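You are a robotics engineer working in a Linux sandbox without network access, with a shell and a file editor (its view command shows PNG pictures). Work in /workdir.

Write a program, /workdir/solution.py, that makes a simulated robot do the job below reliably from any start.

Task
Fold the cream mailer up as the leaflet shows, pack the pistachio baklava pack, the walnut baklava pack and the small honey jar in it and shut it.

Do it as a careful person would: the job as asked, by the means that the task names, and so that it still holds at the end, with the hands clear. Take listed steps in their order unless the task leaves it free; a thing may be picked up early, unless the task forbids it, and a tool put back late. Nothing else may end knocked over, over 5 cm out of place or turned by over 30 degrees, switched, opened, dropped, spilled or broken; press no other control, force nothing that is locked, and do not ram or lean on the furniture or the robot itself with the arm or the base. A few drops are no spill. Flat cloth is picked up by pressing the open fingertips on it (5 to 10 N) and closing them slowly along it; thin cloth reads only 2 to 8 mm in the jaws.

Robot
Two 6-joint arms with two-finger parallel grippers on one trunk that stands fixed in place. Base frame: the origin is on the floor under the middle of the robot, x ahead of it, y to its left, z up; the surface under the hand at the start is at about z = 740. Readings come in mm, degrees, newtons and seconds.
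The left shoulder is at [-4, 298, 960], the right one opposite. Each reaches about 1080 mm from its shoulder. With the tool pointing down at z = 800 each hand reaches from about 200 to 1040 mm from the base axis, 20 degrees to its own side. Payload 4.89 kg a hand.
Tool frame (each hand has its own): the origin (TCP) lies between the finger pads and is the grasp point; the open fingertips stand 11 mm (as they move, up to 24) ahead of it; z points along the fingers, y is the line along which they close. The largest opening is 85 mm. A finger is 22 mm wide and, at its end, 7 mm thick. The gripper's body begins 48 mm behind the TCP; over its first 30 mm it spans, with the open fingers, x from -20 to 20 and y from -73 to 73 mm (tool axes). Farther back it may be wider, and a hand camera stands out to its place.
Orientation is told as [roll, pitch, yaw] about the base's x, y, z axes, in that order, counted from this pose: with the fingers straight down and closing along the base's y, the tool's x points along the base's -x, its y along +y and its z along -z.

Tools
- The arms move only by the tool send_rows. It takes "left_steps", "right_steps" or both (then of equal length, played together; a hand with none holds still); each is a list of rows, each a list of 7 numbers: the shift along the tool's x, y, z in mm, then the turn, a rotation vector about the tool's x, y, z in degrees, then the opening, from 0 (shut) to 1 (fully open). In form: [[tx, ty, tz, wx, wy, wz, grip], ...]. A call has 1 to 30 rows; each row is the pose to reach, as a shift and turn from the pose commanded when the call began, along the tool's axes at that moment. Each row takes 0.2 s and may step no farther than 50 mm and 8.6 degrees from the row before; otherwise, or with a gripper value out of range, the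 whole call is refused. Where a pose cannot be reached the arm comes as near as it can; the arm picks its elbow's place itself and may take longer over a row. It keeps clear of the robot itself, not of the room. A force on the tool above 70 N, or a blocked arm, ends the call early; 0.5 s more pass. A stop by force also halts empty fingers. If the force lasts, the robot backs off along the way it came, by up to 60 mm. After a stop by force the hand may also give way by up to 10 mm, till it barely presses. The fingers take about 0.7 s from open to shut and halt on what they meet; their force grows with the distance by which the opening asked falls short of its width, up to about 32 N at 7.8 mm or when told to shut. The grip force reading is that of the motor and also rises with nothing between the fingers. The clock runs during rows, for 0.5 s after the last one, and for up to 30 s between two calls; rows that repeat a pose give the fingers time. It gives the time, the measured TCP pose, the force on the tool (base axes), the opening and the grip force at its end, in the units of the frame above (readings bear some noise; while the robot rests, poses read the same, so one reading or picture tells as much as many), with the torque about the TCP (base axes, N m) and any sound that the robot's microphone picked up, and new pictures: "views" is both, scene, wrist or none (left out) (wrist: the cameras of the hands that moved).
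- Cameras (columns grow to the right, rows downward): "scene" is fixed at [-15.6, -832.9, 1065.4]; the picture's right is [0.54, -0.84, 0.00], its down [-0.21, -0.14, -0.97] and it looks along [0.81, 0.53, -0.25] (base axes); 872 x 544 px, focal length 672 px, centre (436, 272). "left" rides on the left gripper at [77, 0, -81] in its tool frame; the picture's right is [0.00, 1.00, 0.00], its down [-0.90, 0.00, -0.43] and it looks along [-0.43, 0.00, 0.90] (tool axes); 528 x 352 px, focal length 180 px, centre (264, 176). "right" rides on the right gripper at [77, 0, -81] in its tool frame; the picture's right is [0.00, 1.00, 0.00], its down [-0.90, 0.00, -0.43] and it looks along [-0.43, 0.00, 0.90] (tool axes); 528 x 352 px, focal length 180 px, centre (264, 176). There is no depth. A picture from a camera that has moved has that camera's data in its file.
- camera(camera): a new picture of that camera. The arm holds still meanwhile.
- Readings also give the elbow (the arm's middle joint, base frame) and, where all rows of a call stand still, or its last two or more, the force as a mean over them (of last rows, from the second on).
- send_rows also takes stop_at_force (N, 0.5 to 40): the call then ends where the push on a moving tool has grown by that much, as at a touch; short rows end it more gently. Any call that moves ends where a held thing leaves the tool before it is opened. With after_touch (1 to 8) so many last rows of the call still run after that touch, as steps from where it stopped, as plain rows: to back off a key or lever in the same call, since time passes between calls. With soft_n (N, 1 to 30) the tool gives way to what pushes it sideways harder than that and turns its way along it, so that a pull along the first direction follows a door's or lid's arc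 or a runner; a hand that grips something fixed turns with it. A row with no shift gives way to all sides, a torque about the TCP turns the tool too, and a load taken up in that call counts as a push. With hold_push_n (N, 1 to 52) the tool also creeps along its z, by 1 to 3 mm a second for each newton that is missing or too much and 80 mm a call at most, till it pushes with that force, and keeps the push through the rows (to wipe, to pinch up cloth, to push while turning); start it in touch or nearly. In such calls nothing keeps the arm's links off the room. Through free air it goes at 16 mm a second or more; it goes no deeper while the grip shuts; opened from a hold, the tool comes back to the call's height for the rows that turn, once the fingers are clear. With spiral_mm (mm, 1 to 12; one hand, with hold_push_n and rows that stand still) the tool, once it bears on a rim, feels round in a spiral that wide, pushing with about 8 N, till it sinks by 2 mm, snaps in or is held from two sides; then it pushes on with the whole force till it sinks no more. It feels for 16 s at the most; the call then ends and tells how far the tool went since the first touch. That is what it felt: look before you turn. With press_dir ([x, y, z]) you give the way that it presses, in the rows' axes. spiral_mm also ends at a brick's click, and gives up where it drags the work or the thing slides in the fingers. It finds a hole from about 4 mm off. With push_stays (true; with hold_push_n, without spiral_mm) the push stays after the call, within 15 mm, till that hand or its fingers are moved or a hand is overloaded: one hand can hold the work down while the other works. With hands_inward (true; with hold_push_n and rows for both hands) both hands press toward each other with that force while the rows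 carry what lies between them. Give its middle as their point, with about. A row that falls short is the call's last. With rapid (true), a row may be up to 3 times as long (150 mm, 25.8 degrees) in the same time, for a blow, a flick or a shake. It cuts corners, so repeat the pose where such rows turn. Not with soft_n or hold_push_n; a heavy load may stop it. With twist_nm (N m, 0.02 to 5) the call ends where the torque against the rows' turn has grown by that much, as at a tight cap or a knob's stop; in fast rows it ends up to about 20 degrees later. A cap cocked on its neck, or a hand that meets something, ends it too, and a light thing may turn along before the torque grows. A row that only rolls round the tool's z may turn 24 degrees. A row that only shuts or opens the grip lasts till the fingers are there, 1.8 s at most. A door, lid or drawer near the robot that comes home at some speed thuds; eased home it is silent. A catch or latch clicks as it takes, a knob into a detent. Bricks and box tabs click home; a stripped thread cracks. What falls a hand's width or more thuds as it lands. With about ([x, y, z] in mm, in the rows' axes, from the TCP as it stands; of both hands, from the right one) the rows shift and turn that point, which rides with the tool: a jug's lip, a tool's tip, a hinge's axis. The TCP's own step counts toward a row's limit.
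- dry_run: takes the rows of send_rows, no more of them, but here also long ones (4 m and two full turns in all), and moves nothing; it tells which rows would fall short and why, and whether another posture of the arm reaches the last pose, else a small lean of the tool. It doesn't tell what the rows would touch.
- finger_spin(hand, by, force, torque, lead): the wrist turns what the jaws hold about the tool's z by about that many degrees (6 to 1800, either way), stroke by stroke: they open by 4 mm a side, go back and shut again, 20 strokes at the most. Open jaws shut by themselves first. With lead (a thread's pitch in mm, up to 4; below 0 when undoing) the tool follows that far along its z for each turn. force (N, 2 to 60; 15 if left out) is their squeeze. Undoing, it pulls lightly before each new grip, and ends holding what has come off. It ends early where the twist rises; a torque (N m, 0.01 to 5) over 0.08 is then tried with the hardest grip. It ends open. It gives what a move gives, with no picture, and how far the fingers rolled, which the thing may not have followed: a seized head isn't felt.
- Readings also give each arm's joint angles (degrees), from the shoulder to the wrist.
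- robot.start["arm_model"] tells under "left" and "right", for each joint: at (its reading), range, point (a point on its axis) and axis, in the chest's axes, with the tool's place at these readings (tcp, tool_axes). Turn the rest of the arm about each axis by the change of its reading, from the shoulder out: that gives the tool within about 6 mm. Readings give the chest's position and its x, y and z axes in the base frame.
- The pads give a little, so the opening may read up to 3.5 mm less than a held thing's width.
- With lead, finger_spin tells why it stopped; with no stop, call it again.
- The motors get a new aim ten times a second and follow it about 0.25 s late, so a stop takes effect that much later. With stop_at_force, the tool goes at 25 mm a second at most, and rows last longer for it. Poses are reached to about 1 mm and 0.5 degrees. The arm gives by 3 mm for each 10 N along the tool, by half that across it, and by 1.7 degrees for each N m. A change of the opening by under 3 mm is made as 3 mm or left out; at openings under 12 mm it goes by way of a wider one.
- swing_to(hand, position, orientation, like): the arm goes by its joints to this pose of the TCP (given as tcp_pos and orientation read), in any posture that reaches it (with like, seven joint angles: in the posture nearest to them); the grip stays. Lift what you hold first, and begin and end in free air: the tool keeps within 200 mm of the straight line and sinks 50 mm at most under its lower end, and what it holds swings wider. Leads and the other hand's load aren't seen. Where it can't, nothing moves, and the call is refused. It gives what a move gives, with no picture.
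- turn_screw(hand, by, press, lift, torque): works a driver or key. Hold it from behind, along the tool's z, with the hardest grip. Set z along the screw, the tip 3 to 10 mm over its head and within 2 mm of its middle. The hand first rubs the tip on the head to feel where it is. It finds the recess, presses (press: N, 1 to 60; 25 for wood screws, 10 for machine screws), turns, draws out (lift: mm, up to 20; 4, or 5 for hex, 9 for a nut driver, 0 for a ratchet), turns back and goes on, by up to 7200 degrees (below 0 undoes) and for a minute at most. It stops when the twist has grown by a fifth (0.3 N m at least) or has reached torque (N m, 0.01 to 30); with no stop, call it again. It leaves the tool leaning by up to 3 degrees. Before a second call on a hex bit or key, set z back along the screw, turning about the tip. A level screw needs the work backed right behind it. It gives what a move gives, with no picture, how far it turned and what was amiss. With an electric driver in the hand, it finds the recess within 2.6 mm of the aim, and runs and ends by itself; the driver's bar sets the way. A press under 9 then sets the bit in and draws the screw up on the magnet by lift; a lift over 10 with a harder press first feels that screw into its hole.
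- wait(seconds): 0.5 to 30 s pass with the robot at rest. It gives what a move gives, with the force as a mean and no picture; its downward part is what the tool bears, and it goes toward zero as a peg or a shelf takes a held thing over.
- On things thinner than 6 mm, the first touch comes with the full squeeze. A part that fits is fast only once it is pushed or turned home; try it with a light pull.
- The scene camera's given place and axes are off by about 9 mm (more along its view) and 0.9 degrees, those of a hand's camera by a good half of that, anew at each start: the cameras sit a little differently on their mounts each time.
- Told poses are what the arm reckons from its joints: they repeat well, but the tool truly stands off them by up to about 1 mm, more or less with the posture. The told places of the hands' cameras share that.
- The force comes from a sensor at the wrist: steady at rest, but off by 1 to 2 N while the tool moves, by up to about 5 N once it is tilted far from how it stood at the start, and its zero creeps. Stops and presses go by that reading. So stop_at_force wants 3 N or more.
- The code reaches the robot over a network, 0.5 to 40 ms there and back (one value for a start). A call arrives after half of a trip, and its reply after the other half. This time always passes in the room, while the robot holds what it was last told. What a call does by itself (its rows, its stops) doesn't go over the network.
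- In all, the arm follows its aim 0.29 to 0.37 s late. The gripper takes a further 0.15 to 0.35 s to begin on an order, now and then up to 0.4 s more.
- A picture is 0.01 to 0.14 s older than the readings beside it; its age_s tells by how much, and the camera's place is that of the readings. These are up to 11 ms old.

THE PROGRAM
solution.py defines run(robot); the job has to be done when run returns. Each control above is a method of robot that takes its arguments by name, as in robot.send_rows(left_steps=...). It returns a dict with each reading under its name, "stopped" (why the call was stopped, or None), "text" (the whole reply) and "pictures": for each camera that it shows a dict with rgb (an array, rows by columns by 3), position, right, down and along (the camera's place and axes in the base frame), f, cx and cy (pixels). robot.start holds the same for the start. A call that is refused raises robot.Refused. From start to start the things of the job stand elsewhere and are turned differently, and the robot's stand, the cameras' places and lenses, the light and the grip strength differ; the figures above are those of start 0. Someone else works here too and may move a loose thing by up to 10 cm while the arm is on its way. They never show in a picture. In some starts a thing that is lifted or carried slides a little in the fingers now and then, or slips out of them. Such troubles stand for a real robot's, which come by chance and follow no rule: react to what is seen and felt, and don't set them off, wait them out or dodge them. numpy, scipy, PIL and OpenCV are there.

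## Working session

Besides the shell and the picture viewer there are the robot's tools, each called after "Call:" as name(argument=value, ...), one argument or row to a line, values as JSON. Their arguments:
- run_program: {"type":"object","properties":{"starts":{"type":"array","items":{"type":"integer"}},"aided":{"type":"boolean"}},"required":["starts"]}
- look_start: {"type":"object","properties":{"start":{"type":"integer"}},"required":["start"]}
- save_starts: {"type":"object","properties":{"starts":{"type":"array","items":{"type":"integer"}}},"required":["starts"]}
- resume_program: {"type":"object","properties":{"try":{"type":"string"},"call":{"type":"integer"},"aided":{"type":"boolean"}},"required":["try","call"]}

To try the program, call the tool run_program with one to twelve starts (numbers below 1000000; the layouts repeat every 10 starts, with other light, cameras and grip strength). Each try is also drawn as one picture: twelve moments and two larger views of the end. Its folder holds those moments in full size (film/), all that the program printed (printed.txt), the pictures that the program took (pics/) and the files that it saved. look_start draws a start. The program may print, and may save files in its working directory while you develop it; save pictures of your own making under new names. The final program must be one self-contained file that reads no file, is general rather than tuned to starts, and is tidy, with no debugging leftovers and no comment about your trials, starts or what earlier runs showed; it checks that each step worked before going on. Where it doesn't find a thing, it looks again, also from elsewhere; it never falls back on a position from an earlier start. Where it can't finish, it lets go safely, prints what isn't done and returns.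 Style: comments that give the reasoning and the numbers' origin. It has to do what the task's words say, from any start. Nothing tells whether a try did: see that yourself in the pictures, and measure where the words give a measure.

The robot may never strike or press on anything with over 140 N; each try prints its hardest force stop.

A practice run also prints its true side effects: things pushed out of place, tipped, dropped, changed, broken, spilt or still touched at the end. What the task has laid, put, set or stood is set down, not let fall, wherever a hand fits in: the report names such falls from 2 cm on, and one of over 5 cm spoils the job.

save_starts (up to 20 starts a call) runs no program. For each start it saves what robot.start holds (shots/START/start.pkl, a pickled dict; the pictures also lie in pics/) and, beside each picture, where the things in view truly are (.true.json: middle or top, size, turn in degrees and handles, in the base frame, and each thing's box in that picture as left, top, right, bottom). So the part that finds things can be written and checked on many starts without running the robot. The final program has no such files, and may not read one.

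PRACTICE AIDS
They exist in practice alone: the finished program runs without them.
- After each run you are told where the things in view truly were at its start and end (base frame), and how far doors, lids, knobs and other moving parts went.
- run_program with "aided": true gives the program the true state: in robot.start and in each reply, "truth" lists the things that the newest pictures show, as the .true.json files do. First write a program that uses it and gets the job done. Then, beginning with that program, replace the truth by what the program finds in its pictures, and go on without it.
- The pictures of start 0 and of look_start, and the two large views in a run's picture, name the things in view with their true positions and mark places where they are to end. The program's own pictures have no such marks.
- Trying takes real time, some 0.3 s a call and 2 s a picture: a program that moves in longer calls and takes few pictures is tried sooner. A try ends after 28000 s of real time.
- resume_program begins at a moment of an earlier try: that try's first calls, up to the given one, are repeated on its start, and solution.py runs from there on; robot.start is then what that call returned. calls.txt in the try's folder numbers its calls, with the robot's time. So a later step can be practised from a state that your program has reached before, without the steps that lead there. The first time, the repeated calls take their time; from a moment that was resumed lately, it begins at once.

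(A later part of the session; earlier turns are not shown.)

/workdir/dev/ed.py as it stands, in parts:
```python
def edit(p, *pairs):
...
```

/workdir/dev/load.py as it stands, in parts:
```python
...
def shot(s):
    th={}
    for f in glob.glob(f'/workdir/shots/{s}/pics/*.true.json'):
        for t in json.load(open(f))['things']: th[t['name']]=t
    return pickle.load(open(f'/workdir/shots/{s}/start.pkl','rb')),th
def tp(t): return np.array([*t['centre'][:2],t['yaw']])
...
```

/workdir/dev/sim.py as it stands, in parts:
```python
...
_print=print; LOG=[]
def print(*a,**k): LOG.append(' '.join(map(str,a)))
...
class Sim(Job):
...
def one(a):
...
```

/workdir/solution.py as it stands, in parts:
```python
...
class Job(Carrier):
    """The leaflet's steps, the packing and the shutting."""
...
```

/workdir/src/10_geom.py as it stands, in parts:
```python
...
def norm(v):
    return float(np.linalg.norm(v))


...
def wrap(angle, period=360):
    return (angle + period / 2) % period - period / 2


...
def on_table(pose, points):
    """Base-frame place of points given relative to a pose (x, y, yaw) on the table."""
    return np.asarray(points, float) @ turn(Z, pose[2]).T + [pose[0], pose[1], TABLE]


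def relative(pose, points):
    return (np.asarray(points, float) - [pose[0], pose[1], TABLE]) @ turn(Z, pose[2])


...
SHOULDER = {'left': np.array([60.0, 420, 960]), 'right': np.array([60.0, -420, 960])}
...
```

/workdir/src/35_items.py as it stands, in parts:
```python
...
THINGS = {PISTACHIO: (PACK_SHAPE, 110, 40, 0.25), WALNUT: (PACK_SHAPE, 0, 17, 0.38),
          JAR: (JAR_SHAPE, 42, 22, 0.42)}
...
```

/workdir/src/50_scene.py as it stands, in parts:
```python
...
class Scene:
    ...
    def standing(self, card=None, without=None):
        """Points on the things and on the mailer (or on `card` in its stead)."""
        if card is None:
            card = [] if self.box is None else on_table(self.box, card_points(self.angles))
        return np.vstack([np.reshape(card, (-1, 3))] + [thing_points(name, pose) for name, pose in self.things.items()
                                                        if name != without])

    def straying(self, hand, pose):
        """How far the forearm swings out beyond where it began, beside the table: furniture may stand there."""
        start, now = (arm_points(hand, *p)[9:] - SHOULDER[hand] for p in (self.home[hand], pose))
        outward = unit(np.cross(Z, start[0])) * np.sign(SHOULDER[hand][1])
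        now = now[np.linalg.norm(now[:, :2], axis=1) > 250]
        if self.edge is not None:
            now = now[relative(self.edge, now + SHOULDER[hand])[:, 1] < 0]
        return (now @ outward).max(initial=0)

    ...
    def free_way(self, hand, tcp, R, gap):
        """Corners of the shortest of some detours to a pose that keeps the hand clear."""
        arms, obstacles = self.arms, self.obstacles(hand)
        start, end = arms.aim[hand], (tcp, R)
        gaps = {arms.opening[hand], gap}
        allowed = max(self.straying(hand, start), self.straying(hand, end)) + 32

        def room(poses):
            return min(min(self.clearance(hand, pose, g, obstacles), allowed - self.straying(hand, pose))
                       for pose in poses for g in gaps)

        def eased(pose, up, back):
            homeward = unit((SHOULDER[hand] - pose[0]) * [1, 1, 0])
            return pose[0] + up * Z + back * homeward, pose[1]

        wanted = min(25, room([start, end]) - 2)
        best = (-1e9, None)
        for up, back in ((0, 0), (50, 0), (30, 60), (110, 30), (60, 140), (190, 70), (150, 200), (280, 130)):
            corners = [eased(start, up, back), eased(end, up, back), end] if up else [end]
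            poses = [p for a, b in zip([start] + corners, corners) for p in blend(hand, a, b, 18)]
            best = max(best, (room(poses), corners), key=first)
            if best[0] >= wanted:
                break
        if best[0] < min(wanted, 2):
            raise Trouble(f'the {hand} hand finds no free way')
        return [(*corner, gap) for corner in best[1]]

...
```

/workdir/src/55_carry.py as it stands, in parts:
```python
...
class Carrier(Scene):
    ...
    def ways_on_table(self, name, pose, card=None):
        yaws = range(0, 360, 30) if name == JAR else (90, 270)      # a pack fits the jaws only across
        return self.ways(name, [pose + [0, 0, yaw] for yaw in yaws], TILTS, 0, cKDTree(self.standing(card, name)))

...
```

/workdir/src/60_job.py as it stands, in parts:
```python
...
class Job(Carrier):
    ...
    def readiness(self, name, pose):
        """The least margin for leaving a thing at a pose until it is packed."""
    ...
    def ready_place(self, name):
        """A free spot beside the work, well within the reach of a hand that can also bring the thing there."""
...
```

```bash
cd /workdir && cat dev/sim.py dev/mk.py dev/extra.py dev/hooks.py dev/ed.py
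```

```text
"""offline check of the planning with a perfect robot: sim.py start... (rN = random layout)"""
exec(open('/workdir/dev/load.py').read())
import traceback,io
_print=print; LOG=[]
def print(*a,**k): LOG.append(' '.join(map(str,a)))
class Fake:
    Refused=ValueError
    def __init__(s,st):
        s.start={k:v for k,v in st.items()}; s.aim={h:p[:2] for h,p in hands_of(st).items()}; s.g={h:85. for h in HANDS}; s.min={}; s.tag=''; s.t=0
    def low(s,k,v):
        if v<s.min.get(k,(1e9,))[0]: s.min[k]=(round(float(v)),s.tag)
    def reply(s,**k):
        r={'stopped':None,'text':'','t':s.t,**k}
        for h in HANDS:
            p,R=s.aim[h]; r[h+'_tcp_pos']=p; r[h+'_orientation']=Rotation.from_matrix(R@TOOL_DOWN).as_euler('xyz',degrees=True); r[h+'_ft_force']=[0,0,30]; r[h+'_finger_force']=0
            g=s.g[h]; r[h+'_finger_gap']=g+7 if g in (37,35,4) else max(g,3)
        return r
    def wait(s,seconds): return s.reply()
    def send_rows(s,**o):
        st=[f.name for f in traceback.extract_stack()]; s.tag='/'.join(n for n in st[:-1] if n not in ('<module>','one','insist','<genexpr>','move','play','fly','work','approach'))[-60:]
        for h in HANDS:
            rows=o.get(h+'_steps')
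            if rows is None: continue
            assert 1<=len(rows)<=30
            p0,R0=s.aim[h]; g=OTHER[h]; other=cKDTree(arm_points(g,*s.aim[g])); oh=hand_points(*s.aim[g],s.g[g])
            for r in rows:
                p,R=p0+R0@r[:3],R0@Rotation.from_rotvec(r[3:6],degrees=True).as_matrix()
                assert norm(p-s.aim[h][0])<=50 and norm(turn_vector(s.aim[h][1].T@R))<=8.6,s.tag
                s.aim[h]=p,R; s.g[h]=round(r[6]*85,3); A=arm_points(h,p,R)
                s.low('reach',spare_reach(h,p,R)); s.low('spin',175-abs(spin_of(h,p,R))); s.low('stray',-s.job.straying(h,(p,R)))
                s.low('arm-arm',other.query(A)[0].min()-110); s.low('arm-hand',min(other.query(hand_points(p,R,s.g[h]))[0].min(),cKDTree(oh).query(A)[0].min())-55)
                s.t+=.2
        return s.reply(heard='click, click')
class V: pass
def fit_blank(v,p): return p,1.0
def fit_mailer(v,p,a,*r): return Fit(p,a,1,.6)
def calibrate(v,p): return np.ones(6),p[0],.1
def find_table_edge(*a): return W['edge']
def find_thing(v,n,e,expected=None,level=0): return (W[n].copy(),.9)
Arms.view=lambda s,*a:V()
class Sim(Job):
    def spot_blank(s): return W['box']
    def note(s,*a): pass
    keep=mark=inside=held=note
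    def bare(s,P):
        q=relative(s.edge,P); return q[:,1].max()<340 and q[:,1].min()>0 and all(np.linalg.norm(P[:,:2]-W[n][:2],axis=1).min()>50 for n in THINGS)
    def set_down(s,hand,name,tcp,R,over):
        r=super().set_down(hand,name,tcp,R,over); c=R[:,1]; W[name]=np.r_[(tcp+tip_ahead(44)*R[:,2])[:2],np.degrees(np.arctan2(c[1],c[0]))+90]; return r
    def find(s,name,views=()):
        if name in s.things and s.drawn: W[name]=s.things[name]
        return super().find(name,views)
    def free_way(s,hand,tcp,R,gap):
        try: return super().free_way(hand,tcp,R,gap)
        except Trouble:
            ob=s.obstacles(hand); start=s.arms.aim[hand]; end=(tcp,R)
            def ea(p,up,back): return p[0]+up*Z+back*unit((SHOULDER[hand]-p[0])*[1,1,0]),p[1]
            _print('  from',start[0],start[1][:,2],'to',tcp,R[:,2],'spins',round(spin_of(hand,*start)),round(spin_of(hand,*end)),'other',s.arms.aim[OTHER[hand]][0],'box',s.box)
            for up,back in ((0,0),(50,0),(110,30),(190,70),(150,200),(280,130)):
                c=[ea(start,up,back),ea(end,up,back),end] if up else [end]; P=[p for a,b in zip([start]+c,c) for p in blend(hand,a,b,18)]
                M=np.array([[arm_room(hand,p,ob),distance_to_hand(ob.data,*p,gap),4*spare_reach(hand,*p),-s.straying(hand,p),s.clearance(hand,p,gap,ob)] for p in P])
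                _print('   ',up,back,'arm/hand/reach/stray/all',M.min(0),(M.argmin(0)/len(P)),'ends',M[0,3],M[-1,3])
            raise
    drawn=False
    def draw_aside(s,*a): s.drawn=True; super().draw_aside(*a); s.drawn=False
    def nudge(s,name):
        W[name]=np.r_[on_table(s.box,[s.side*PACK_PLACES[name][1],0,0])[:2],s.box[2]+90]; return super().nudge(name)
def one(a):
    global W
    rnd=a.startswith('r'); n=int(a.lstrip('r')); st,th=shot(n%20 if rnd else n); box=tp(th['cream mailer'])
    edge=np.array([589.5,-274.6,-135.]) if box[1]<0 else np.array([662,329,-90.])
    W={'box':box,'edge':edge,**{k:tp(th[k]) for k in THINGS}}
    if rnd:
        rng=np.random.default_rng(n); W['box']=box+rng.uniform(-1,1,3)*[20,20,15]; taken=on_table(W['box'],card_points({}))
        for k in THINGS:
            while True:
                q=W[k]+rng.uniform(-1,1,3)*[70,70,180]; P=thing_points(k,q)
                if cKDTree(taken[:,:2]).query(P[:,:2])[0].min()>20 and relative(edge,P)[:,1].min()>15: break
            W[k]=q; taken=np.vstack([taken,P])
    f=Fake(st); j=f.job=Sim(f); t=time.time(); LOG.clear(); res='ok'
    try:
        j.survey(); j.choose_places(); j.put_things_ready(); j.fold_up()
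        for k in THINGS: j.pack(k)
        j.shut()
    except Trouble as e: res='TROUBLE %s at %s'%(e,'/'.join(x.name for x in traceback.extract_tb(e.__traceback__))[-80:]); pickle.dump((j.box,j.angles,j.things,j.edge,j.arms.aim,j.arms.load,j.arms.opening,j.home,W),open(f'/tmp/sim{a}.pkl','wb'))
    open(f'/tmp/sim{a}.log','w').write('\n'.join(LOG))
    _print(a,res,'cpu %.0f'%(time.time()-t),'draws',sum('draw' in l for l in LOG),{k:v if v[0]<{'stray':-40,'reach':5,'spin':8}.get(k,15) else v[0] for k,v in f.min.items()},flush=True)
for a in sys.argv[1:]: one(a)
"""mk.py [run:mark] step... -> solution.py (dev build); prints the call to resume from"""
import sys,glob,re
a=sys.argv[1:]; S='None'
if re.match(r'\d+_start\d+:',a[0]):
    run,tag=a.pop(0).split(':',1); L=[l.split('|') for l in open(f'/workdir/runs/{run}/marks.txt') if tag in l.split('|')[0]][-1]; S=L[2].strip()
    c=[l.split() for l in open(f'/workdir/runs/{run}/calls.txt') if 'wait' in l]; print('resume',run,'call',min(c,key=lambda w:abs(float(w[1])-float(L[1])))[0])
src=''.join(open(f).read() for f in sorted(glob.glob('/workdir/src/*.py')))
out=src+open('/workdir/dev/hooks.py').read()+open('/workdir/dev/extra.py').read()+'\nRESUME = %s\nSTEPS = %r\n'%(S.replace('np.float64',''),[s if '(' in s else 'j.%s()'%s for s in a])
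compile(out,'solution.py','exec'); open('/workdir/solution.py','w').write(out)
def keep(self, hand, v, fit, doubted):
    tb = true_box() if TRUTH else None
    KEEP.append(dict(camera=hand, picture=v.picture, hands={h: (*self.arms.pose(h), self.arms.gap(h)) for h in HANDS}, fix=self.arms.fix[hand], box=self.box.copy(), angles=dict(self.angles), tbox=tb, tang=true_angles(False), seen=list(true_angles()), edge=self.edge, things={n: TRUTH.get(n) for n in THINGS}, doubted=doubted, spreads=self.spreads(doubted), fit=tuple(fit)))
    def off(a, b): d = a - b; d[2] = wrap(d[2]); d[:2] = d[:2] @ turn(Z, b[2])[:2, :2]; return d
    T = true_angles()
    print('see', len(KEEP) - 1, hand[0], 'm %.2f' % fit.match, 'moved', off(fit.pose, self.box).round(), *(['err', off(fit.pose, tb).round(), ' '.join('%s%+.0f' % (short(n), fit.angles[n] - T[n]) for n in self.spreads(doubted) if n in T and abs(fit.angles[n] - T[n]) > 5), '|', changed()] if TRUTH else [' '.join('%s=%.0f' % (short(n), fit.angles[n]) for n in self.spreads(doubted) if abs(fit.angles[n] - self.angles[n]) > 3)]))
Job.keep = keep
Job.mark = mark
def grab(self, hand, v, **more):
    KEEP.append(dict(camera=hand, picture=v.picture, hands={h: (*self.arms.pose(h), self.arms.gap(h)) for h in HANDS}, fix=self.arms.fix[hand], box=self.box.copy(), edge=self.edge, side=self.side, angles=dict(self.angles), tbox=true_box() if TRUTH else None, things={n: TRUTH.get(n) for n in THINGS}, **more))
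def held(self, hand, name, tcp, R):
    if not self.arms.grips(hand): return print('  lost', name)
    v = self.arms.view(hand); load = self.arms.load[hand]; grab(self, hand, v, held=name, load=load)
    if name in SEEN:
        p, Q = self.arms.pose(hand); mid = (load.min(0) + load.max(0)) / 2; t = TRUTH[name]
        print('  held', len(KEEP) - 1, 'off (tool)', (np.array(t['centre']) - p) @ Q - mid, 'tilt', t.get('tilt'))
Job.held = held
def inside(self, name, v, seen):
    grab(self, HAND_OF[self.side], v, inside=name)
    t = TRUTH.get(name)
    print('  inside', len(KEEP) - 1, name[:4], None if seen is None else ('%.2f' % seen[1], relative(self.box, on_table(seen[0], 0 * Z))[:2]), 'true', relative(true_box(), t['centre']) if t else '')
Job.inside = inside


# ======== dev hooks
import pickle
np.set_printoptions(precision=1, suppress=True, linewidth=200)
_print = print
def print(*a, **k):
    with open('log.txt', 'a') as f: _print(*a, **k, file=f)
    if str(a[0]).startswith(('TROUBLE', 'Traceback', 'Not done', 'Done')): _print(*a, **k)
TRUTH = {}; SEEN = set(); KEEP = []
_take = Arms.take
def take(self, reply):
    if reply.get('truth'):
        SEEN.clear()
        for t in reply['truth']: TRUTH[t['name']] = t; SEEN.add(t['name'])
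    extra = [l for l in reply.get('text', '').split('\n') if l and not l.startswith(('left', 'right', 't:', 'chest', 'stops so', 'age', 'pict', 'taken'))]
    if extra and 'push' not in ' '.join(extra)[:60]: print('   !', ' / '.join(extra)[:230])
    return _take(self, reply)
Arms.take = take
def key_of(n):
    w = n[13:].split(); s = {'left': -1, 'right': 1}.get(w[0])
    if s: return {'front ear': 'front ear', 'back ear': 'back ear', 'outer wall': 'outer', 'wall top': 'top', 'inner wall': 'inner', 'lid wing': 'wing'}[' '.join(w[1:])], s
    return w[0]
def short(k): return k if isinstance(k, str) else ''.join(w[0] for w in k[0].split()) + 'LR'[k[1] > 0]
def true_angles(seen=True): return {key_of(n): t['now'] for n, t in TRUTH.items() if 'now' in t and (n in SEEN or not seen)}
def true_box():
    m = TRUTH['cream mailer']; return np.array([*m['centre'][:2], m['yaw']], float)
LAST = {}
def changed():
    c = {k: a for k, a in true_angles().items() if abs(a - LAST.get(k, 0)) > 0.9}; LAST.update(c)
    return ' '.join('%s=%.0f' % (short(k), a) for k, a in c.items())
def note(self, tag, cam='scene'):
    cam = cam if TRUTH else None
    F = {h: (self.arms.force(h) @ turn(Z, self.box[2])).round(1).tolist() for h in HANDS}
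    if cam: self.arms.view(cam)
    if not TRUTH: return print(tag, F)
    d = true_box() - self.box; d[2] = wrap(d[2]); d[:2] = d[:2] @ turn(Z, self.box[2])[:2, :2]
    print(tag, 'L', *F['left'], 'R', *F['right'], '|', d.round() + 0 if 'cream mailer' in SEEN else '?', TRUTH['cream mailer'].get('tilt') or '', changed())
Job.note = note
def state(job): return repr({'box': job.box.round(2).tolist(), 'angles': job.angles, 'edge': job.edge.round(2).tolist(), 'side': job.side, 'home': {h: [v.round(3).tolist() for v in p] for h, p in job.home.items()}, 'things': {n: p.round(1).tolist() for n, p in job.things.items()}, 'fix': {h: f.round(2).tolist() for h, f in job.arms.fix.items()}, 'places': [p.round(2).tolist() for p in (getattr(job, 'folding_place', job.box), getattr(job, 'packing_place', job.box))], 'holder': job.holder, 'opening': {h: float(g) for h, g in job.arms.opening.items()}})
def mark(job, tag):
    job.arms.take(job.arms.robot.wait(seconds=.5)); open('marks.txt', 'a').write('%s|%.1f|%s\n' % (tag, job.arms.readings['t'], state(job)))
def restore(job, S):
    job.box = np.array(S['box']); job.angles = S['angles']; job.edge = np.array(S['edge']); job.side = S['side']
    if 'home' in S: job.home = {h: tuple(map(np.array, p)) for h, p in S['home'].items()}
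    job.things = {n: np.array(p) for n, p in S['things'].items()}; job.arms.fix = {h: np.array(f) for h, f in S['fix'].items()}; job.arms.opening = S['opening']
    job.holder = S.get('holder')
    if 'places' in S: job.folding_place, job.packing_place = map(np.array, S['places'])
def run(robot):
    job = Job(robot)
    if RESUME: restore(job, RESUME)
    for step in STEPS:
        try: exec(step, globals(), {'j': job})
        except Trouble as e: print('TROUBLE', step, e); break
        except Exception: import traceback; print(traceback.format_exc()); break
        mark(job, step)
    if KEEP: pickle.dump(KEEP, open('keep.pkl', 'wb'))
def edit(p, *pairs):
    s=open(p).read()
    for a,b in pairs:
        if isinstance(a,tuple):
            i=s.index(a[0]); j=s.index(a[1],i) if a[1] else len(s); s=s[:i]+b+s[j:]
        else:
            assert s.count(a)==1,(p,a,s.count(a)); s=s.replace(a,b)
    open(p,'w').write(s)
```

```bash
cd /workdir && cat src/20_card.py src/25_push.py src/35_items.py
```

```text
# ---------------------------------------------------------------- the mailer
# Box frame: origin on the table under the middle of the floor, x to the right, y toward the
# lid. Panels are given as they lie in the flat blank, measured in pictures from above.

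CARD = 3.0
WALL_Y, LID_Y, TUCK_Y = 56.5, 117.5, 226.8      # creases across the blank
EAR_X, WING_X = 89.7, 81.2                      # creases along it
OUTER_X, TOP_X, INNER_X = 93.3, 154.2, 161.1


def convex(points):
    return cv2.convexHull(np.array(points, np.float32))[:, 0].astype(float)


def build_panels():
    """name: (parent, point on the crease, crease axis, outline); parents come first."""
    def both(half):
        return [(s * x, y) for x, y in half for s in (1, -1)]

    def panel(parent, crease, away, outline):
        return parent, np.array([*crease, CARD / 2]), np.cross(away, Z), convex(outline)

    panels = {
        'floor': panel(None, (0, 0), X, both([(OUTER_X, -WALL_Y), (OUTER_X, WALL_Y)])),
        'front': panel('floor', (0, -WALL_Y), -Y, both([(EAR_X, -WALL_Y), (EAR_X, -LID_Y)])),
        'back': panel('floor', (0, WALL_Y), Y, both([(EAR_X, WALL_Y), (EAR_X, LID_Y)])),
        'lid': panel('back', (0, LID_Y), Y, both([(WING_X, LID_Y), (WING_X, TUCK_Y)])),
        'tuck': panel('lid', (0, TUCK_Y), Y, both([(77.5, TUCK_Y), (77.3, 264), (72, 277), (59, 282)])),
    }
    ear = [(EAR_X, 60), (142, 60), (142, 100), (117, 114), (EAR_X, 115.5)]
    wing = [(WING_X, 119.5), (101, 126.5), (113, 137), (124.5, 151), (133.8, 168),
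            (133.8, 202.5), (WING_X, 221)]
    for s in (1, -1):
        def side(parent, x, outline):
            return panel(parent, (s * x, 0), s * X, [(s * a, b) for a, b in outline])

        def strip(x0, half0, x1, half1):
            return [(x0, -half0), (x0, half0), (x1, -half1), (x1, half1)]

        panels['front ear', s] = side('front', EAR_X, [(x, -y) for x, y in ear])
        panels['back ear', s] = side('back', EAR_X, ear)
        panels['wing', s] = side('lid', WING_X, wing)
        panels['outer', s] = side('floor', OUTER_X, strip(OUTER_X, 58, TOP_X, 58))
        panels['top', s] = side(('outer', s), TOP_X, strip(TOP_X, 54, INNER_X, 54))
        panels['inner', s] = side(('top', s), INNER_X, strip(INNER_X, 53.8, 220, 51))
    return panels


PANELS = build_panels()


def placed(angles):
    """For each panel the turn and shift that carry it from the flat blank to its folded place."""
    frames = {None: (np.eye(3), np.zeros(3))}
    for name, (parent, crease, axis, _) in PANELS.items():
        R, t = frames[parent]
        fold = turn(axis, angles.get(name, 0.0))
        frames[name] = R @ fold, t + R @ (crease - fold @ crease)
    return frames


def flat_outline(spacing):
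    """Points and outward normals on the rim of the flat blank, away from cuts between panels."""
    rim = [along_outline(p[3], spacing) for p in PANELS.values()]
    points, normals = (np.vstack(part) for part in zip(*rim))
    free = np.all([depth_in(p[3], points + 6 * normals) < -1 for p in PANELS.values()], axis=0)
    free &= np.hypot(points[:, 0], points[:, 1] + LID_Y) > 14      # the thumb notch
    free &= (abs(points[:, 0]) < 219) | (abs(abs(points[:, 1]) - 30) > 13)      # the tabs
    n = free.sum()
    return np.c_[points[free], np.full(n, CARD)], np.c_[normals[free], np.zeros(n)]


RIM, RIM_NORMALS = flat_outline(5)


def fingertip_on(point, push, R, gap=0.0):
    """TCP at which the leading corner of the fingertips touches `point`, pushing along `push`."""
    # An edge or face that lies within 6 degrees of the card bears along its whole width.
    lead = np.clip(R.T @ push / 0.1, -1, 1)
    return point - R @ [11 * lead[0], (gap / 2 + 7.5) * lead[1], tip_ahead(gap)]


def between(keys, at):
    """Row of a table of keys (first column ascending) at `at`; the last six columns are the
    finger and camera directions, which come back as tool axes."""
    keys = np.array(keys, float)
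    i = min(max(np.searchsorted(keys[:, 0], at) - 1, 0), len(keys) - 2)
    share = np.clip((at - keys[i, 0]) / (keys[i + 1, 0] - keys[i, 0]), 0, 1)
    a, b = (axes_from(k[-6:-3], k[-3:]) for k in keys[i:i + 2])
    R = a @ cv2.Rodrigues(np.radians(turn_vector(a.T @ b)) * share)[0]
    return (keys[i] + (keys[i + 1] - keys[i]) * share)[1:-6], R


def mirrored(side, tcp, R):
    """A right-hand pose in the box frame, carried over to the given side."""
    flip = np.array([side, 1, 1])
    return tcp * flip, axes_from(R[:, 2] * flip, R[:, 0] * flip)


# ---------------------------------------------------------------- the things to pack

def prism(outline, height):
    return np.array([(x, y, z) for x, y in outline for z in (0, height)], float)


CIRCLE = np.array([(np.cos(a), np.sin(a)) for a in np.radians(np.arange(0, 360, 15))])
PACK_SHAPE = prism([(44, 22), (-44, 22), (-44, -22), (44, -22)], 28)
JAR_SHAPE = prism(21 * CIRCLE, 33)
JAR_LABEL = prism(18 * CIRCLE, 33)[1::2]
PISTACHIO, WALNUT, JAR = 'pistachio baklava pack', 'walnut baklava pack', 'small honey jar'
# name: (shape, hue, hue tolerance, least saturation): green, red and amber
THINGS = {PISTACHIO: (PACK_SHAPE, 110, 40, 0.25), WALNUT: (PACK_SHAPE, 0, 17, 0.38),
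          JAR: (JAR_SHAPE, 42, 22, 0.42)}


def colour_mask(view, name):
    """Pixels of a thing's colour, once the grey of the table has taken out the colour cast."""
    rgb = cv2.GaussianBlur(view.rgb, (0, 0), 0.6)
    top = rgb.max(2)
    pale = (rgb.min(2) > 0.72 * top) & (top > 50) & (top < 235)
    if pale.any():
        grey = np.median(rgb[pale], axis=0)
        rgb = rgb * (grey.mean() / grey)
    hue, saturation, value = cv2.split(cv2.cvtColor(rgb, cv2.COLOR_RGB2HSV))
    _, own_hue, tolerance, least = THINGS[name]
    return (abs(wrap(hue - own_hue)) < tolerance) & (saturation > least) & (saturation * value > 8)


def climb(score, x, strides):
    """Pattern search: the best x near the given one, and its score."""
    best = score(x)
    moves = np.vstack([np.eye(len(x)), -np.eye(len(x))])
    for stride in strides:
        for _ in range(12):
            higher, trial = max(((score(x + stride * m), x + stride * m) for m in moves), key=first)
            if higher <= best:
                break
            best, x = higher, trial
    return x, best


def fit_pack(view, blob, level):
    """Pose at which a pack standing at `level` best covers a blob of its colour, and the overlap."""
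    zoom = 4                                # drawn finer than the pixels, for a smooth overlap
    corner = blob.min(0) - 40
    size = (blob.max(0) - corner + 41)[::-1]

    def drawn(pixels):
        fine = np.round((pixels - corner + 0.5) * zoom - 0.5).clip(-9999, 9999).astype(np.int32)
        return cv2.fillConvexPoly(np.zeros(size * zoom, np.uint8), cv2.convexHull(fine), 1)

    def overlap(pose):
        model = drawn(view.project(on_table(pose, PACK_SHAPE + level * Z)))
        return np.count_nonzero(model & seen) / np.count_nonzero(model | seen)

    seen = drawn(np.vstack([blob + 0.25, blob - 0.25]))     # the hull covers the lettering too
    middle = view.ground(blob.mean(0), level + 15)[:2]
    start = max((np.r_[middle, yaw] for yaw in range(0, 180, 15)), key=overlap)
    return climb(overlap, start, (6, 3, 1.5, 0.7, 0.3))


def fit_jar(view, blob, level):
    """Pose at which the jar's outline and its label's rim best lie on lines near an amber blob.

    Lines serve better than shades, as the white label may be dark in the hand's shadow.
    """
    pose = np.r_[view.ground(blob.mean(0), level + 20)[:2], 0]
    for reach, blur in ((24, 1.0), (3, 0.5)):
        rings = [view.project(on_table(pose, shape + level * Z)) for shape in (JAR_SHAPE, JAR_LABEL)]
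        lines = [along_outline(convex(ring), 1) for ring in rings]
        pixels, across = (np.vstack(part) for part in zip(*lines))
        shifts = np.array([(x, y, 0) for x, y in product(np.linspace(-reach, reach, 25), repeat=2)])
        top = on_table(pose, (level + 30) * Z)
        moved = view.project(top + shifts) - view.project(top)
        match = view.response(pixels + moved[:, None], across, blur).mean(1)
        pose = pose + shifts[match.argmax()]
    return pose, match.max()


def find_thing(view, name, edge, expected=None, level=0.0):
    """Best (pose, match) of a thing standing on the table in this view, or None."""
    rows, columns = np.indices(view.light.shape)
    pixels = np.dstack([columns, rows])
    # The floor is brown like the honey, so what lies before the table's edge is left out.
    mask = colour_mask(view, name) & (relative(edge, view.ground(pixels, level))[..., 1] > 3)
    count, labels = cv2.connectedComponents(cv2.dilate(mask.astype(np.uint8), np.ones((2, 2), np.uint8)))
    blobs = []
    for label in np.flatnonzero(np.bincount(labels[mask], minlength=count) > 9):
        blob = pixels[mask & (labels == label)]
        spot = view.ground(blob.mean(0), level)
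        span = np.ptp(view.project(spot + THINGS[name][0]), axis=0).max()
        if norm(spot - view.eye) < 900 and 0.3 < np.ptp(blob, axis=0).max() / span < 1.7 and view.shows(blob, 1).all():
            blobs.append(blob)
    if name == JAR and expected is not None:        # from straight above it shows next to no amber
        blobs.append(view.project(on_table(expected, [(level + 20) * Z])))
    # The jar matches by 0.58 or more and clutter by 0.36 at most; a pack overlaps by about 0.9.
    fit, enough = (fit_jar, 0.47) if name == JAR else (fit_pack, 0.78)
    best = max((fit(view, blob, level) for blob in blobs), key=last, default=(None, 0))
    return best if best[1] > enough else None


def looks_like_table(view, points, edge):
    """Whether the picture has the table's own tint and about its brightness at all these points."""
    rgb = np.log(cv2.GaussianBlur(view.rgb, (0, 0), 1.2) + 12)
    middle = relative(edge, points.mean(0))[0]
    around = view.project(on_table(edge, [(middle + x, y, 0) for x in range(-200, 201, 20) for y in range(20, 300, 20)]))
    table = np.median(view.sample(rgb, around[view.shows(around, 1)][None])[0], axis=0)
    change = view.sample(rgb, view.project(points)[None])[0] - table
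    return np.ptp(change, axis=1).max() < 0.2 and -0.7 < change.mean(1).min() and change.mean(1).max() < 0.45
```

View /workdir/start0/pics/000_scene.png

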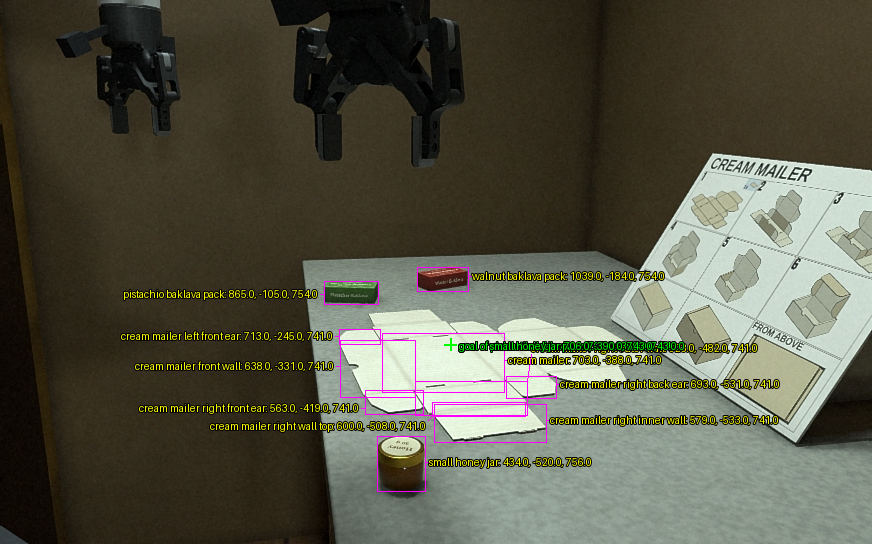

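```bash
cd /workdir && ls shots runs | tr '\n' ' '; (python3 dev/sim.py 1 3 > /tmp/a.txt & python3 dev/sim.py 4 29 > /tmp/b.txt; wait); cat /tmp/a.txt /tmp/b.txt; cat /tmp/sim4.log
```

```text
runs: 002_start8 003_start8 004_start8 005_start8 006_start8 007_start8 008_start8 009_start2 009_start5 009_start8 010_start8 011_start8 012_start8 013_start8 014_start8 015_start8 016_start8 017_start8 018_start8 019_start8 020_start8 021_start8 022_start8 023_start8 024_start8 025_start8 026_start8 027_start8 028_start8 029_start8 030_start8 031_start8 032_start8 033_start8 034_start8 035_start8 036_start8 037_start8 038_start8 039_start8 040_start8 041_start8 042_start8 043_start8 044_start8 045_start0 045_start6 046_start6 047_start6 048_start0 048_start3 048_start6 049_start20 049_start21 049_start22 049_start24 049_start25 049_start26 049_start27 049_start29 051_start24 052_start24  shots: 0 1 10 11 12 13 14 15 16 17 18 19 2 20 21 22 23 24 25 26 27 28 29 3 32 36 37 39 4 42 46 47 49 5 52 6 62 7 8 9   from [ 397.3 -702.9  844.7] [ 0.3 -0.2 -0.9] to [ 689.5 -506.9  786.3] [ 0.1 -0.1 -1. ] spins -21 9 other [ 351.   90. 1030.] box [ 747. -359. -119.]
    0 0 arm/hand/reach/stray/all [ 140.    32.   327.8 -134.4   32. ] [0.  0.5 0.  0.1 0.5] ends -0.0 -0.0
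    50 0 arm/hand/reach/stray/all [ 140.    32.5  322.4 -134.4   32.5] [0.  1.  0.  0.2 1. ] ends -0.0 -0.0
    110 30 arm/hand/reach/stray/all [ 140.    32.5  303.9 -106.7   32.5] [0.  1.  0.  0.3 1. ] ends -0.0 -0.0
    190 70 arm/hand/reach/stray/all [140.   32.5 297.9 -77.5  32.5] [0.  1.  0.  0.4 1. ] ends -0.0 -0.0
    150 200 arm/hand/reach/stray/all [ 140.    32.5   99.5 -360.3   32.5] [0.  1.  0.2 0.3 1. ] ends -0.0 -0.0
    280 130 arm/hand/reach/stray/all [140.   32.5 289.6 -44.9  32.5] [0.  1.  0.  0.5 1. ] ends -0.0 -0.0
1 TROUBLE the right hand finds no free way at xpr>/raise_back_wall/bring_to_edge/slide_blank/approach/travel/free_way/free_way cpu 4 draws 0 {'reach': 33, 'spin': 110, 'stray': (-91, 'put_things_ready/set_down/set_down'), 'arm-arm': 143, 'arm-hand': 98}
  from [ 579.1 -384.8  939.7] [ 0.5  0.1 -0.8] to [ 529.4 -667.3  875. ] [ 0.  0. -1.] spins -31 -15 other [ 345.5   85.2 1030. ] box [ 698.7 -328.9 -105. ]
    0 0 arm/hand/reach/stray/all [140.   80.  553.9 -53.6  80. ] [0.  0.  0.  0.9 0. ] ends -0.0 -0.0
    50 0 arm/hand/reach/stray/all [140.   80.  569.3 -57.7  80. ] [0.  0.  0.  0.9 0. ] ends -0.0 -0.0
    110 30 arm/hand/reach/stray/all [140.   80.  551.5 -60.3  80. ] [0.  0.  0.  0.8 0. ] ends -0.0 -0.0
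    190 70 arm/hand/reach/stray/all [140.   80.  546.  -68.9  80. ] [0.  0.  0.  0.7 0. ] ends -0.0 -0.0
    150 200 arm/hand/reach/stray/all [140.   80.  387.7 -81.8  80. ] [0.  0.  0.2 0.7 0. ] ends -0.0 -0.0
    280 130 arm/hand/reach/stray/all [140.   80.  540.3 -76.2  80. ] [0.  0.  0.  0.6 0. ] ends -0.0 -0.0
3 TROUBLE the right hand finds no free way at one/pack/insist/<genexpr>/put_in/pick_up/lift/travel/free_way/free_way cpu 9 draws 1 {'reach': 16, 'spin': 86, 'stray': (-94, 'fold_up/roll_side/right_wall/travel'), 'arm-arm': 75, 'arm-hand': 66}
4 TROUBLE there is no place to put the walnut baklava pack ready at one/put_things_ready/ready_place cpu 3 draws 0 {'reach': 31, 'spin': 110, 'stray': -1, 'arm-arm': 121, 'arm-hand': 80}
29 ok cpu 10 draws 0 {'reach': 33, 'spin': 68, 'stray': (-325, 'fold_up/roll_side/right_wall/travel'), 'arm-arm': 42, 'arm-hand': 52}
place (array([ 624.6, -284.7, -135. ]), 1) (24.48732094766035, np.float64(0.702561327339568))
place (array([ 697.9, -329.7, -105. ]), 1) (27.755815705079385, 40)
ready? pistachio baklava pack -1
  to [ 454.9 -652.4  -30.5] [380. 140.   0.]
  pick pistachio baklava pack right 34.38915963331175 [ 0.2  0.4 -0.9]
  seen (array([ 946., -121.,   64.]), 0.9) [0. 0. 0.]
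  gap 44.0 0
  down [ 0.  0. -4.] [ 0.  0. 30.]
ready? pistachio baklava pack 37.99540316511236
ready? walnut baklava pack -8.94496716731295
```

```bash
cd /workdir && head -30 runs/049_start24/log.txt | cut -c1-200; cat > /tmp/e.py <<'E'
exec(open('dev/ed.py').read())
edit('src/50_scene.py',
('    def straying(self, hand, pose):\n','    def straying(self, hand, pose, beside_table=True):\n'),
('        if self.edge is not None:\n            now = now[rel','        if beside_table and self.edge is not None:\n            now = now[rel'),
('allowed = max(self.straying(hand, start), self.straying(hand, end)) + 32','allowed = max(self.straying(hand, pose, beside_table=False) for pose in (start, end)) + 32'))
E
python3 /tmp/e.py; python3 - <<'E'
exec(open('/workdir/dev/load.py').read())
for s in range(10):
    st,th=shot(s); box=tp(th['cream mailer']); edge=np.array([589.5,-274.6,-135.]) if box[1]<0 else np.array([662,329,-90.])
    print(s,[(k[:6],relative(edge,v['centre'])[:2].round().tolist(),round(wrap(v.get('yaw',0)-edge[2]))) for k,v in th.items() if not k.startswith(('cream mailer ','goal'))])
E
```

```text
place (array([ 630.4, -278.6, -134.9]), 1) (23.986073560164982, np.float64(1.6088412424499108))
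place (array([ 703.8, -323.4, -104.9]), 1) (28.474526379982876, 40)
ready? pistachio baklava pack -1
  to [ 687.9 -617.9  -17.5] [200. 280.   0.]
  pick pistachio baklava pack right 56.44889887819969 [ 0.2  0.4 -0.9]
  seen (array([ 945.7, -121.9,   64.8]), np.float64(0.9600009738046548)) [ 1.9 -1.2  2.6]
  gap 43.9 23.3
   ! stopped in row 7 (right hand): the force on the tool changed by as much as was asked; the commanded pose now lies on the row's line, as far along as the tool got
  down [-0.1  0.4  0.5] [-0.6  1.3  2.9]
ready? pistachio baklava pack 69.73838284734717
ready? walnut baklava pack -11.144432843020562
  to [ 461.6 -618.5  -26.3] [360. 120.   0.]
  pick walnut baklava pack right -8.736257169886489 [ 0.6  0.  -0.8]
  draw walnut baklava pack right [-173.2  100.     0. ] 29.0 18.0
  pick walnut baklava pack right -4.67711994145945 [ 0.5  0.  -0.9]
  draw walnut baklava pack right [-173.2  100.     0. ] 29.0 18.0
  pick walnut baklava pack right -1.7154693806762547 [ 0.5  0.  -0.9]
  seen (array([1053.6, -189.7,    4.8]), np.float64(0.9603307766059443)) [-1.7  0.4  1.1]
  gap 43.9 23.1
   ! stopped in row 7 (right hand): the force on the tool changed by as much as was asked; the commanded pose now lies on the row's line, as far along as the tool got
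  down [ 0.  -0.9  4.4] [-0.1  1.8  1.2]
ready? walnut baklava pack 58.32338179113134
ready? small honey jar -1
  to [ 574.9 -674.7  -26.3] [320. 240.   0.]
  pick small honey jar right 62.96041634110688 [ 0.2 -0.3 -0.9]
  seen (array([ 574.4, -590.4,    0. ]), np.float64(0.6804223737230882)) [-0.4  1.1  0. ]
  gap 41.6 23.2
   ! stopped in row 7 (right hand): the force on the tool changed by as much as was asked; the commanded pose now lies on the row's line, as far along as the tool got
  down [-0.3 -0.9  0.5] [1.1 0.7 0.4]
ready? small honey jar 31.304505253165118
0 [('cream ', [-0.0, 160.0], 4), ('pistac', [-315.0, 75.0], 75), ('walnut', [-382.0, 254.0], 113), ('small ', [283.0, 64.0], -112)]
1 [('cream ', [-52.0, 171.0], 16), ('pistac', [-327.0, 168.0], -61), ('walnut', [-273.0, 291.0], -42), ('small ', [323.0, 65.0], 135)]
2 [('cream ', [-8.0, 134.0], -17), ('pistac', [-219.0, 80.0], -10), ('walnut', [-267.0, 196.0], -93), ('small ', [396.0, 301.0], -90)]
3 [('cream ', [21.0, 121.0], 7), ('pistac', [-438.0, 124.0], 143), ('walnut', [-397.0, 304.0], -55), ('small ', [276.0, 100.0], 29)]
4 [('cream ', [-98.0, 125.0], -24), ('pistac', [-361.0, 143.0], -161), ('walnut', [-392.0, 279.0], 139), ('small ', [234.0, 212.0], -180)]
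5 [('cream ', [-26.0, 138.0], -28), ('pistac', [-376.0, 69.0], -177), ('walnut', [-322.0, 175.0], -88), ('small ', [268.0, 178.0], 18)]
6 [('cream ', [1.0, 119.0], -28), ('pistac', [-355.0, 200.0], -100), ('walnut', [-250.0, 144.0], -168), ('small ', [394.0, 124.0], -176)]
7 [('cream ', [80.0, 125.0], 7), ('pistac', [-253.0, 73.0], 15), ('walnut', [-290.0, 239.0], 80), ('small ', [386.0, 79.0], 45)]
8 [('cream ', [-44.0, 111.0], 9), ('pistac', [-376.0, 111.0], 40), ('walnut', [-272.0, 277.0], 124), ('small ', [238.0, 278.0], -29)]
9 [('cream ', [48.0, 84.0], 8), ('pistac', [-160.0, 269.0], 94), ('walnut', [-234.0, 73.0], -119), ('small ', [319.0, 73.0], -87)]
```

```bash
cd /workdir && cat > /tmp/d4.py <<'E'
import sys; sys.argv=['x']
exec(open('/workdir/dev/sim.py').read())
def rp(self,name):
    radius = np.linalg.norm(THINGS[name][0][:, :2], axis=1).max()
    others = cKDTree(self.standing(without=name)[:, :2]); now = self.ways_on_table(name, self.things[name]); hand = max(now, key=lambda key: now[key][0])[0]
    _print(name,hand,now[max(now, key=lambda key: now[key][0])][0])
    for y in range(320,19,-30):
        l=''
        for x in range(-580,661,40):
            p=on_table(self.folding_place,[x,y,0])
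            if self.swept.query(p[:2])[0] <= radius + 25: l+='   s'
            elif others.query(p[:2])[0] <= radius + 35: l+='   o'
            elif relative(self.edge, p)[1] <= radius + 20: l+='   e'
            else:
                pose = np.r_[p[:2], np.degrees(np.arctan2(*(p - SHOULDER[hand])[1::-1]))]; goal = self.ways_on_table(name, pose)
                l+='%4d'%max(-99,min(max(way[0] for key, way in goal.items() if key[0] == hand),self.readiness(name,pose)))
        _print('%3d'%y,l)
    return Job.ready_place(self,name)
Sim.ready_place=rp
one('4')
E
python3 /tmp/d4.py
```

```text
pistachio baklava pack right 68.8947502483888
320  -99 -99 -99   o   o   o   o   o -15   5   s   s   s   s   s   s   s   s   s   o  69  59  59  59  31  31  31  31  31  31  31  31
290  -99 -99 -99   o   o   o   o   o   o   o   s   s   s   s   s   s   s   s   s   o  47  31  31  31  31  31  31  31  31  31  31  31
260  -99 -99   o   o   o   o   o   s   s   s   s   s   s   s   s   s   s   s   s   s   o   o   o  31  31  31  31  31  31  31  31  31
230  -99 -99 -88   o   o   o   o   s   s   s   s   s   s   s   s   s   s   s   s   s   s   s   s   o  31  31  31  31  31  31  31  31
200  -99 -99 -74   o   o   o   o   s   s   s   s   s   s   s   s   s   s   s   s   s   s   s   s   o  31  31  57  55  57  31  31  31
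170  -99 -97 -60 -24   o   o   s   s   s   s   s   s   s   s   s   s   s   s   s   s   s   s   s   s  37  57  52  51  53  59  40  53
140  -99 -85 -48 -11 -22   o   s   s   s   s   s   s   s   s   s   s   s   s   s   s   s   s   s   o  34  60  54  53  55  62  37  50
110  -99 -73 -36 -19 -10   o   s   s   s   s   s   s   s   s   s   s   s   s   s   s   s   s   s  51  37  31  66  66  66  31  41  55
 80  -89 -62 -24 -20 -19  -9   s   s   s   s   s   s   s   s   s   s   s   s   s   s   s   s   s  66  55  45  39  37  40  47  58  66
 50  -64 -49 -14  -6  -3   3   s   s   s   s   s   s   s   s   s   s   s   s   s   s   s   s   s  39  69  67  60  58  61  69  31  44
 20    e   e   e   e   e   e   e   s   s   s   s   s   s   s   s   s   s   s   s   s   s   s   s   e   e   e   e   e   e   e   e   e
walnut baklava pack right 40.27459212800629
320  -99 -99 -99 -99 -66 -33 -20 -16 -15   5   s   s   s   s   s   s   s   s   s   o  69  59  59  59  31  31  31  31  31  31  31  31
290  -99 -99 -99 -83 -49 -15 -30   o   o   o   s   s   s   s   s   s   s   s   s   o  47  31  31  31  31  31  31  31  31  31  31  31
260  -99 -99 -99 -67 -33 -19 -13   s   s   s   s   s   s   s   s   s   s   s   s   s   o   o   o   o   o   o  31  31  31  31  31  31
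230  -99 -99 -88 -52 -17 -30   o   s   s   s   s   s   s   s   s   s   s   s   s   s   s   s   s   o   o   o   o  31  31  31  31  31
200  -99 -99 -74 -38 -22 -15   o   s   s   s   s   s   s   s   s   s   s   s   s   s   s   s   s   o   o   o   o  55  57  31  31  31
170  -99 -97 -60 -24  -8 -40   s   s   s   s   s   s   s   s   s   s   s   s   s   s   s   s   s   s   o   o   o  51  53  59  40  53
140  -99 -85 -48 -11 -22   o   s   s   s   s   s   s   s   s   s   s   s   s   s   s   s   s   s   o   o   o   o  53  55  62  37  50
110  -99 -73 -36 -19 -10   o   s   s   s   s   s   s   s   s   s   s   s   s   s   s   s   s   s   o   o   o   o  66  66  31  41  55
 80  -89 -62 -24 -20 -19  -9   s   s   s   s   s   s   s   s   s   s   s   s   s   s   s   s   s   o   o   o   o  37  40  47  58  66
 50  -64 -49 -14  -6  -3   3   s   s   s   s   s   s   s   s   s   s   s   s   s   s   s   s   s   o   o   o   o  58  61  69  31  44
 20    e   e   e   e   e   e   e   s   s   s   s   s   s   s   s   s   s   s   s   s   s   s   s   o   o   e   e   e   e   e   e   e
4 TROUBLE there is no place to put the walnut baklava pack ready at one/put_things_ready/rp/ready_place cpu 8 draws 0 {'reach': 31, 'spin': 110, 'stray': -1, 'arm-arm': 121, 'arm-hand': 80}
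```

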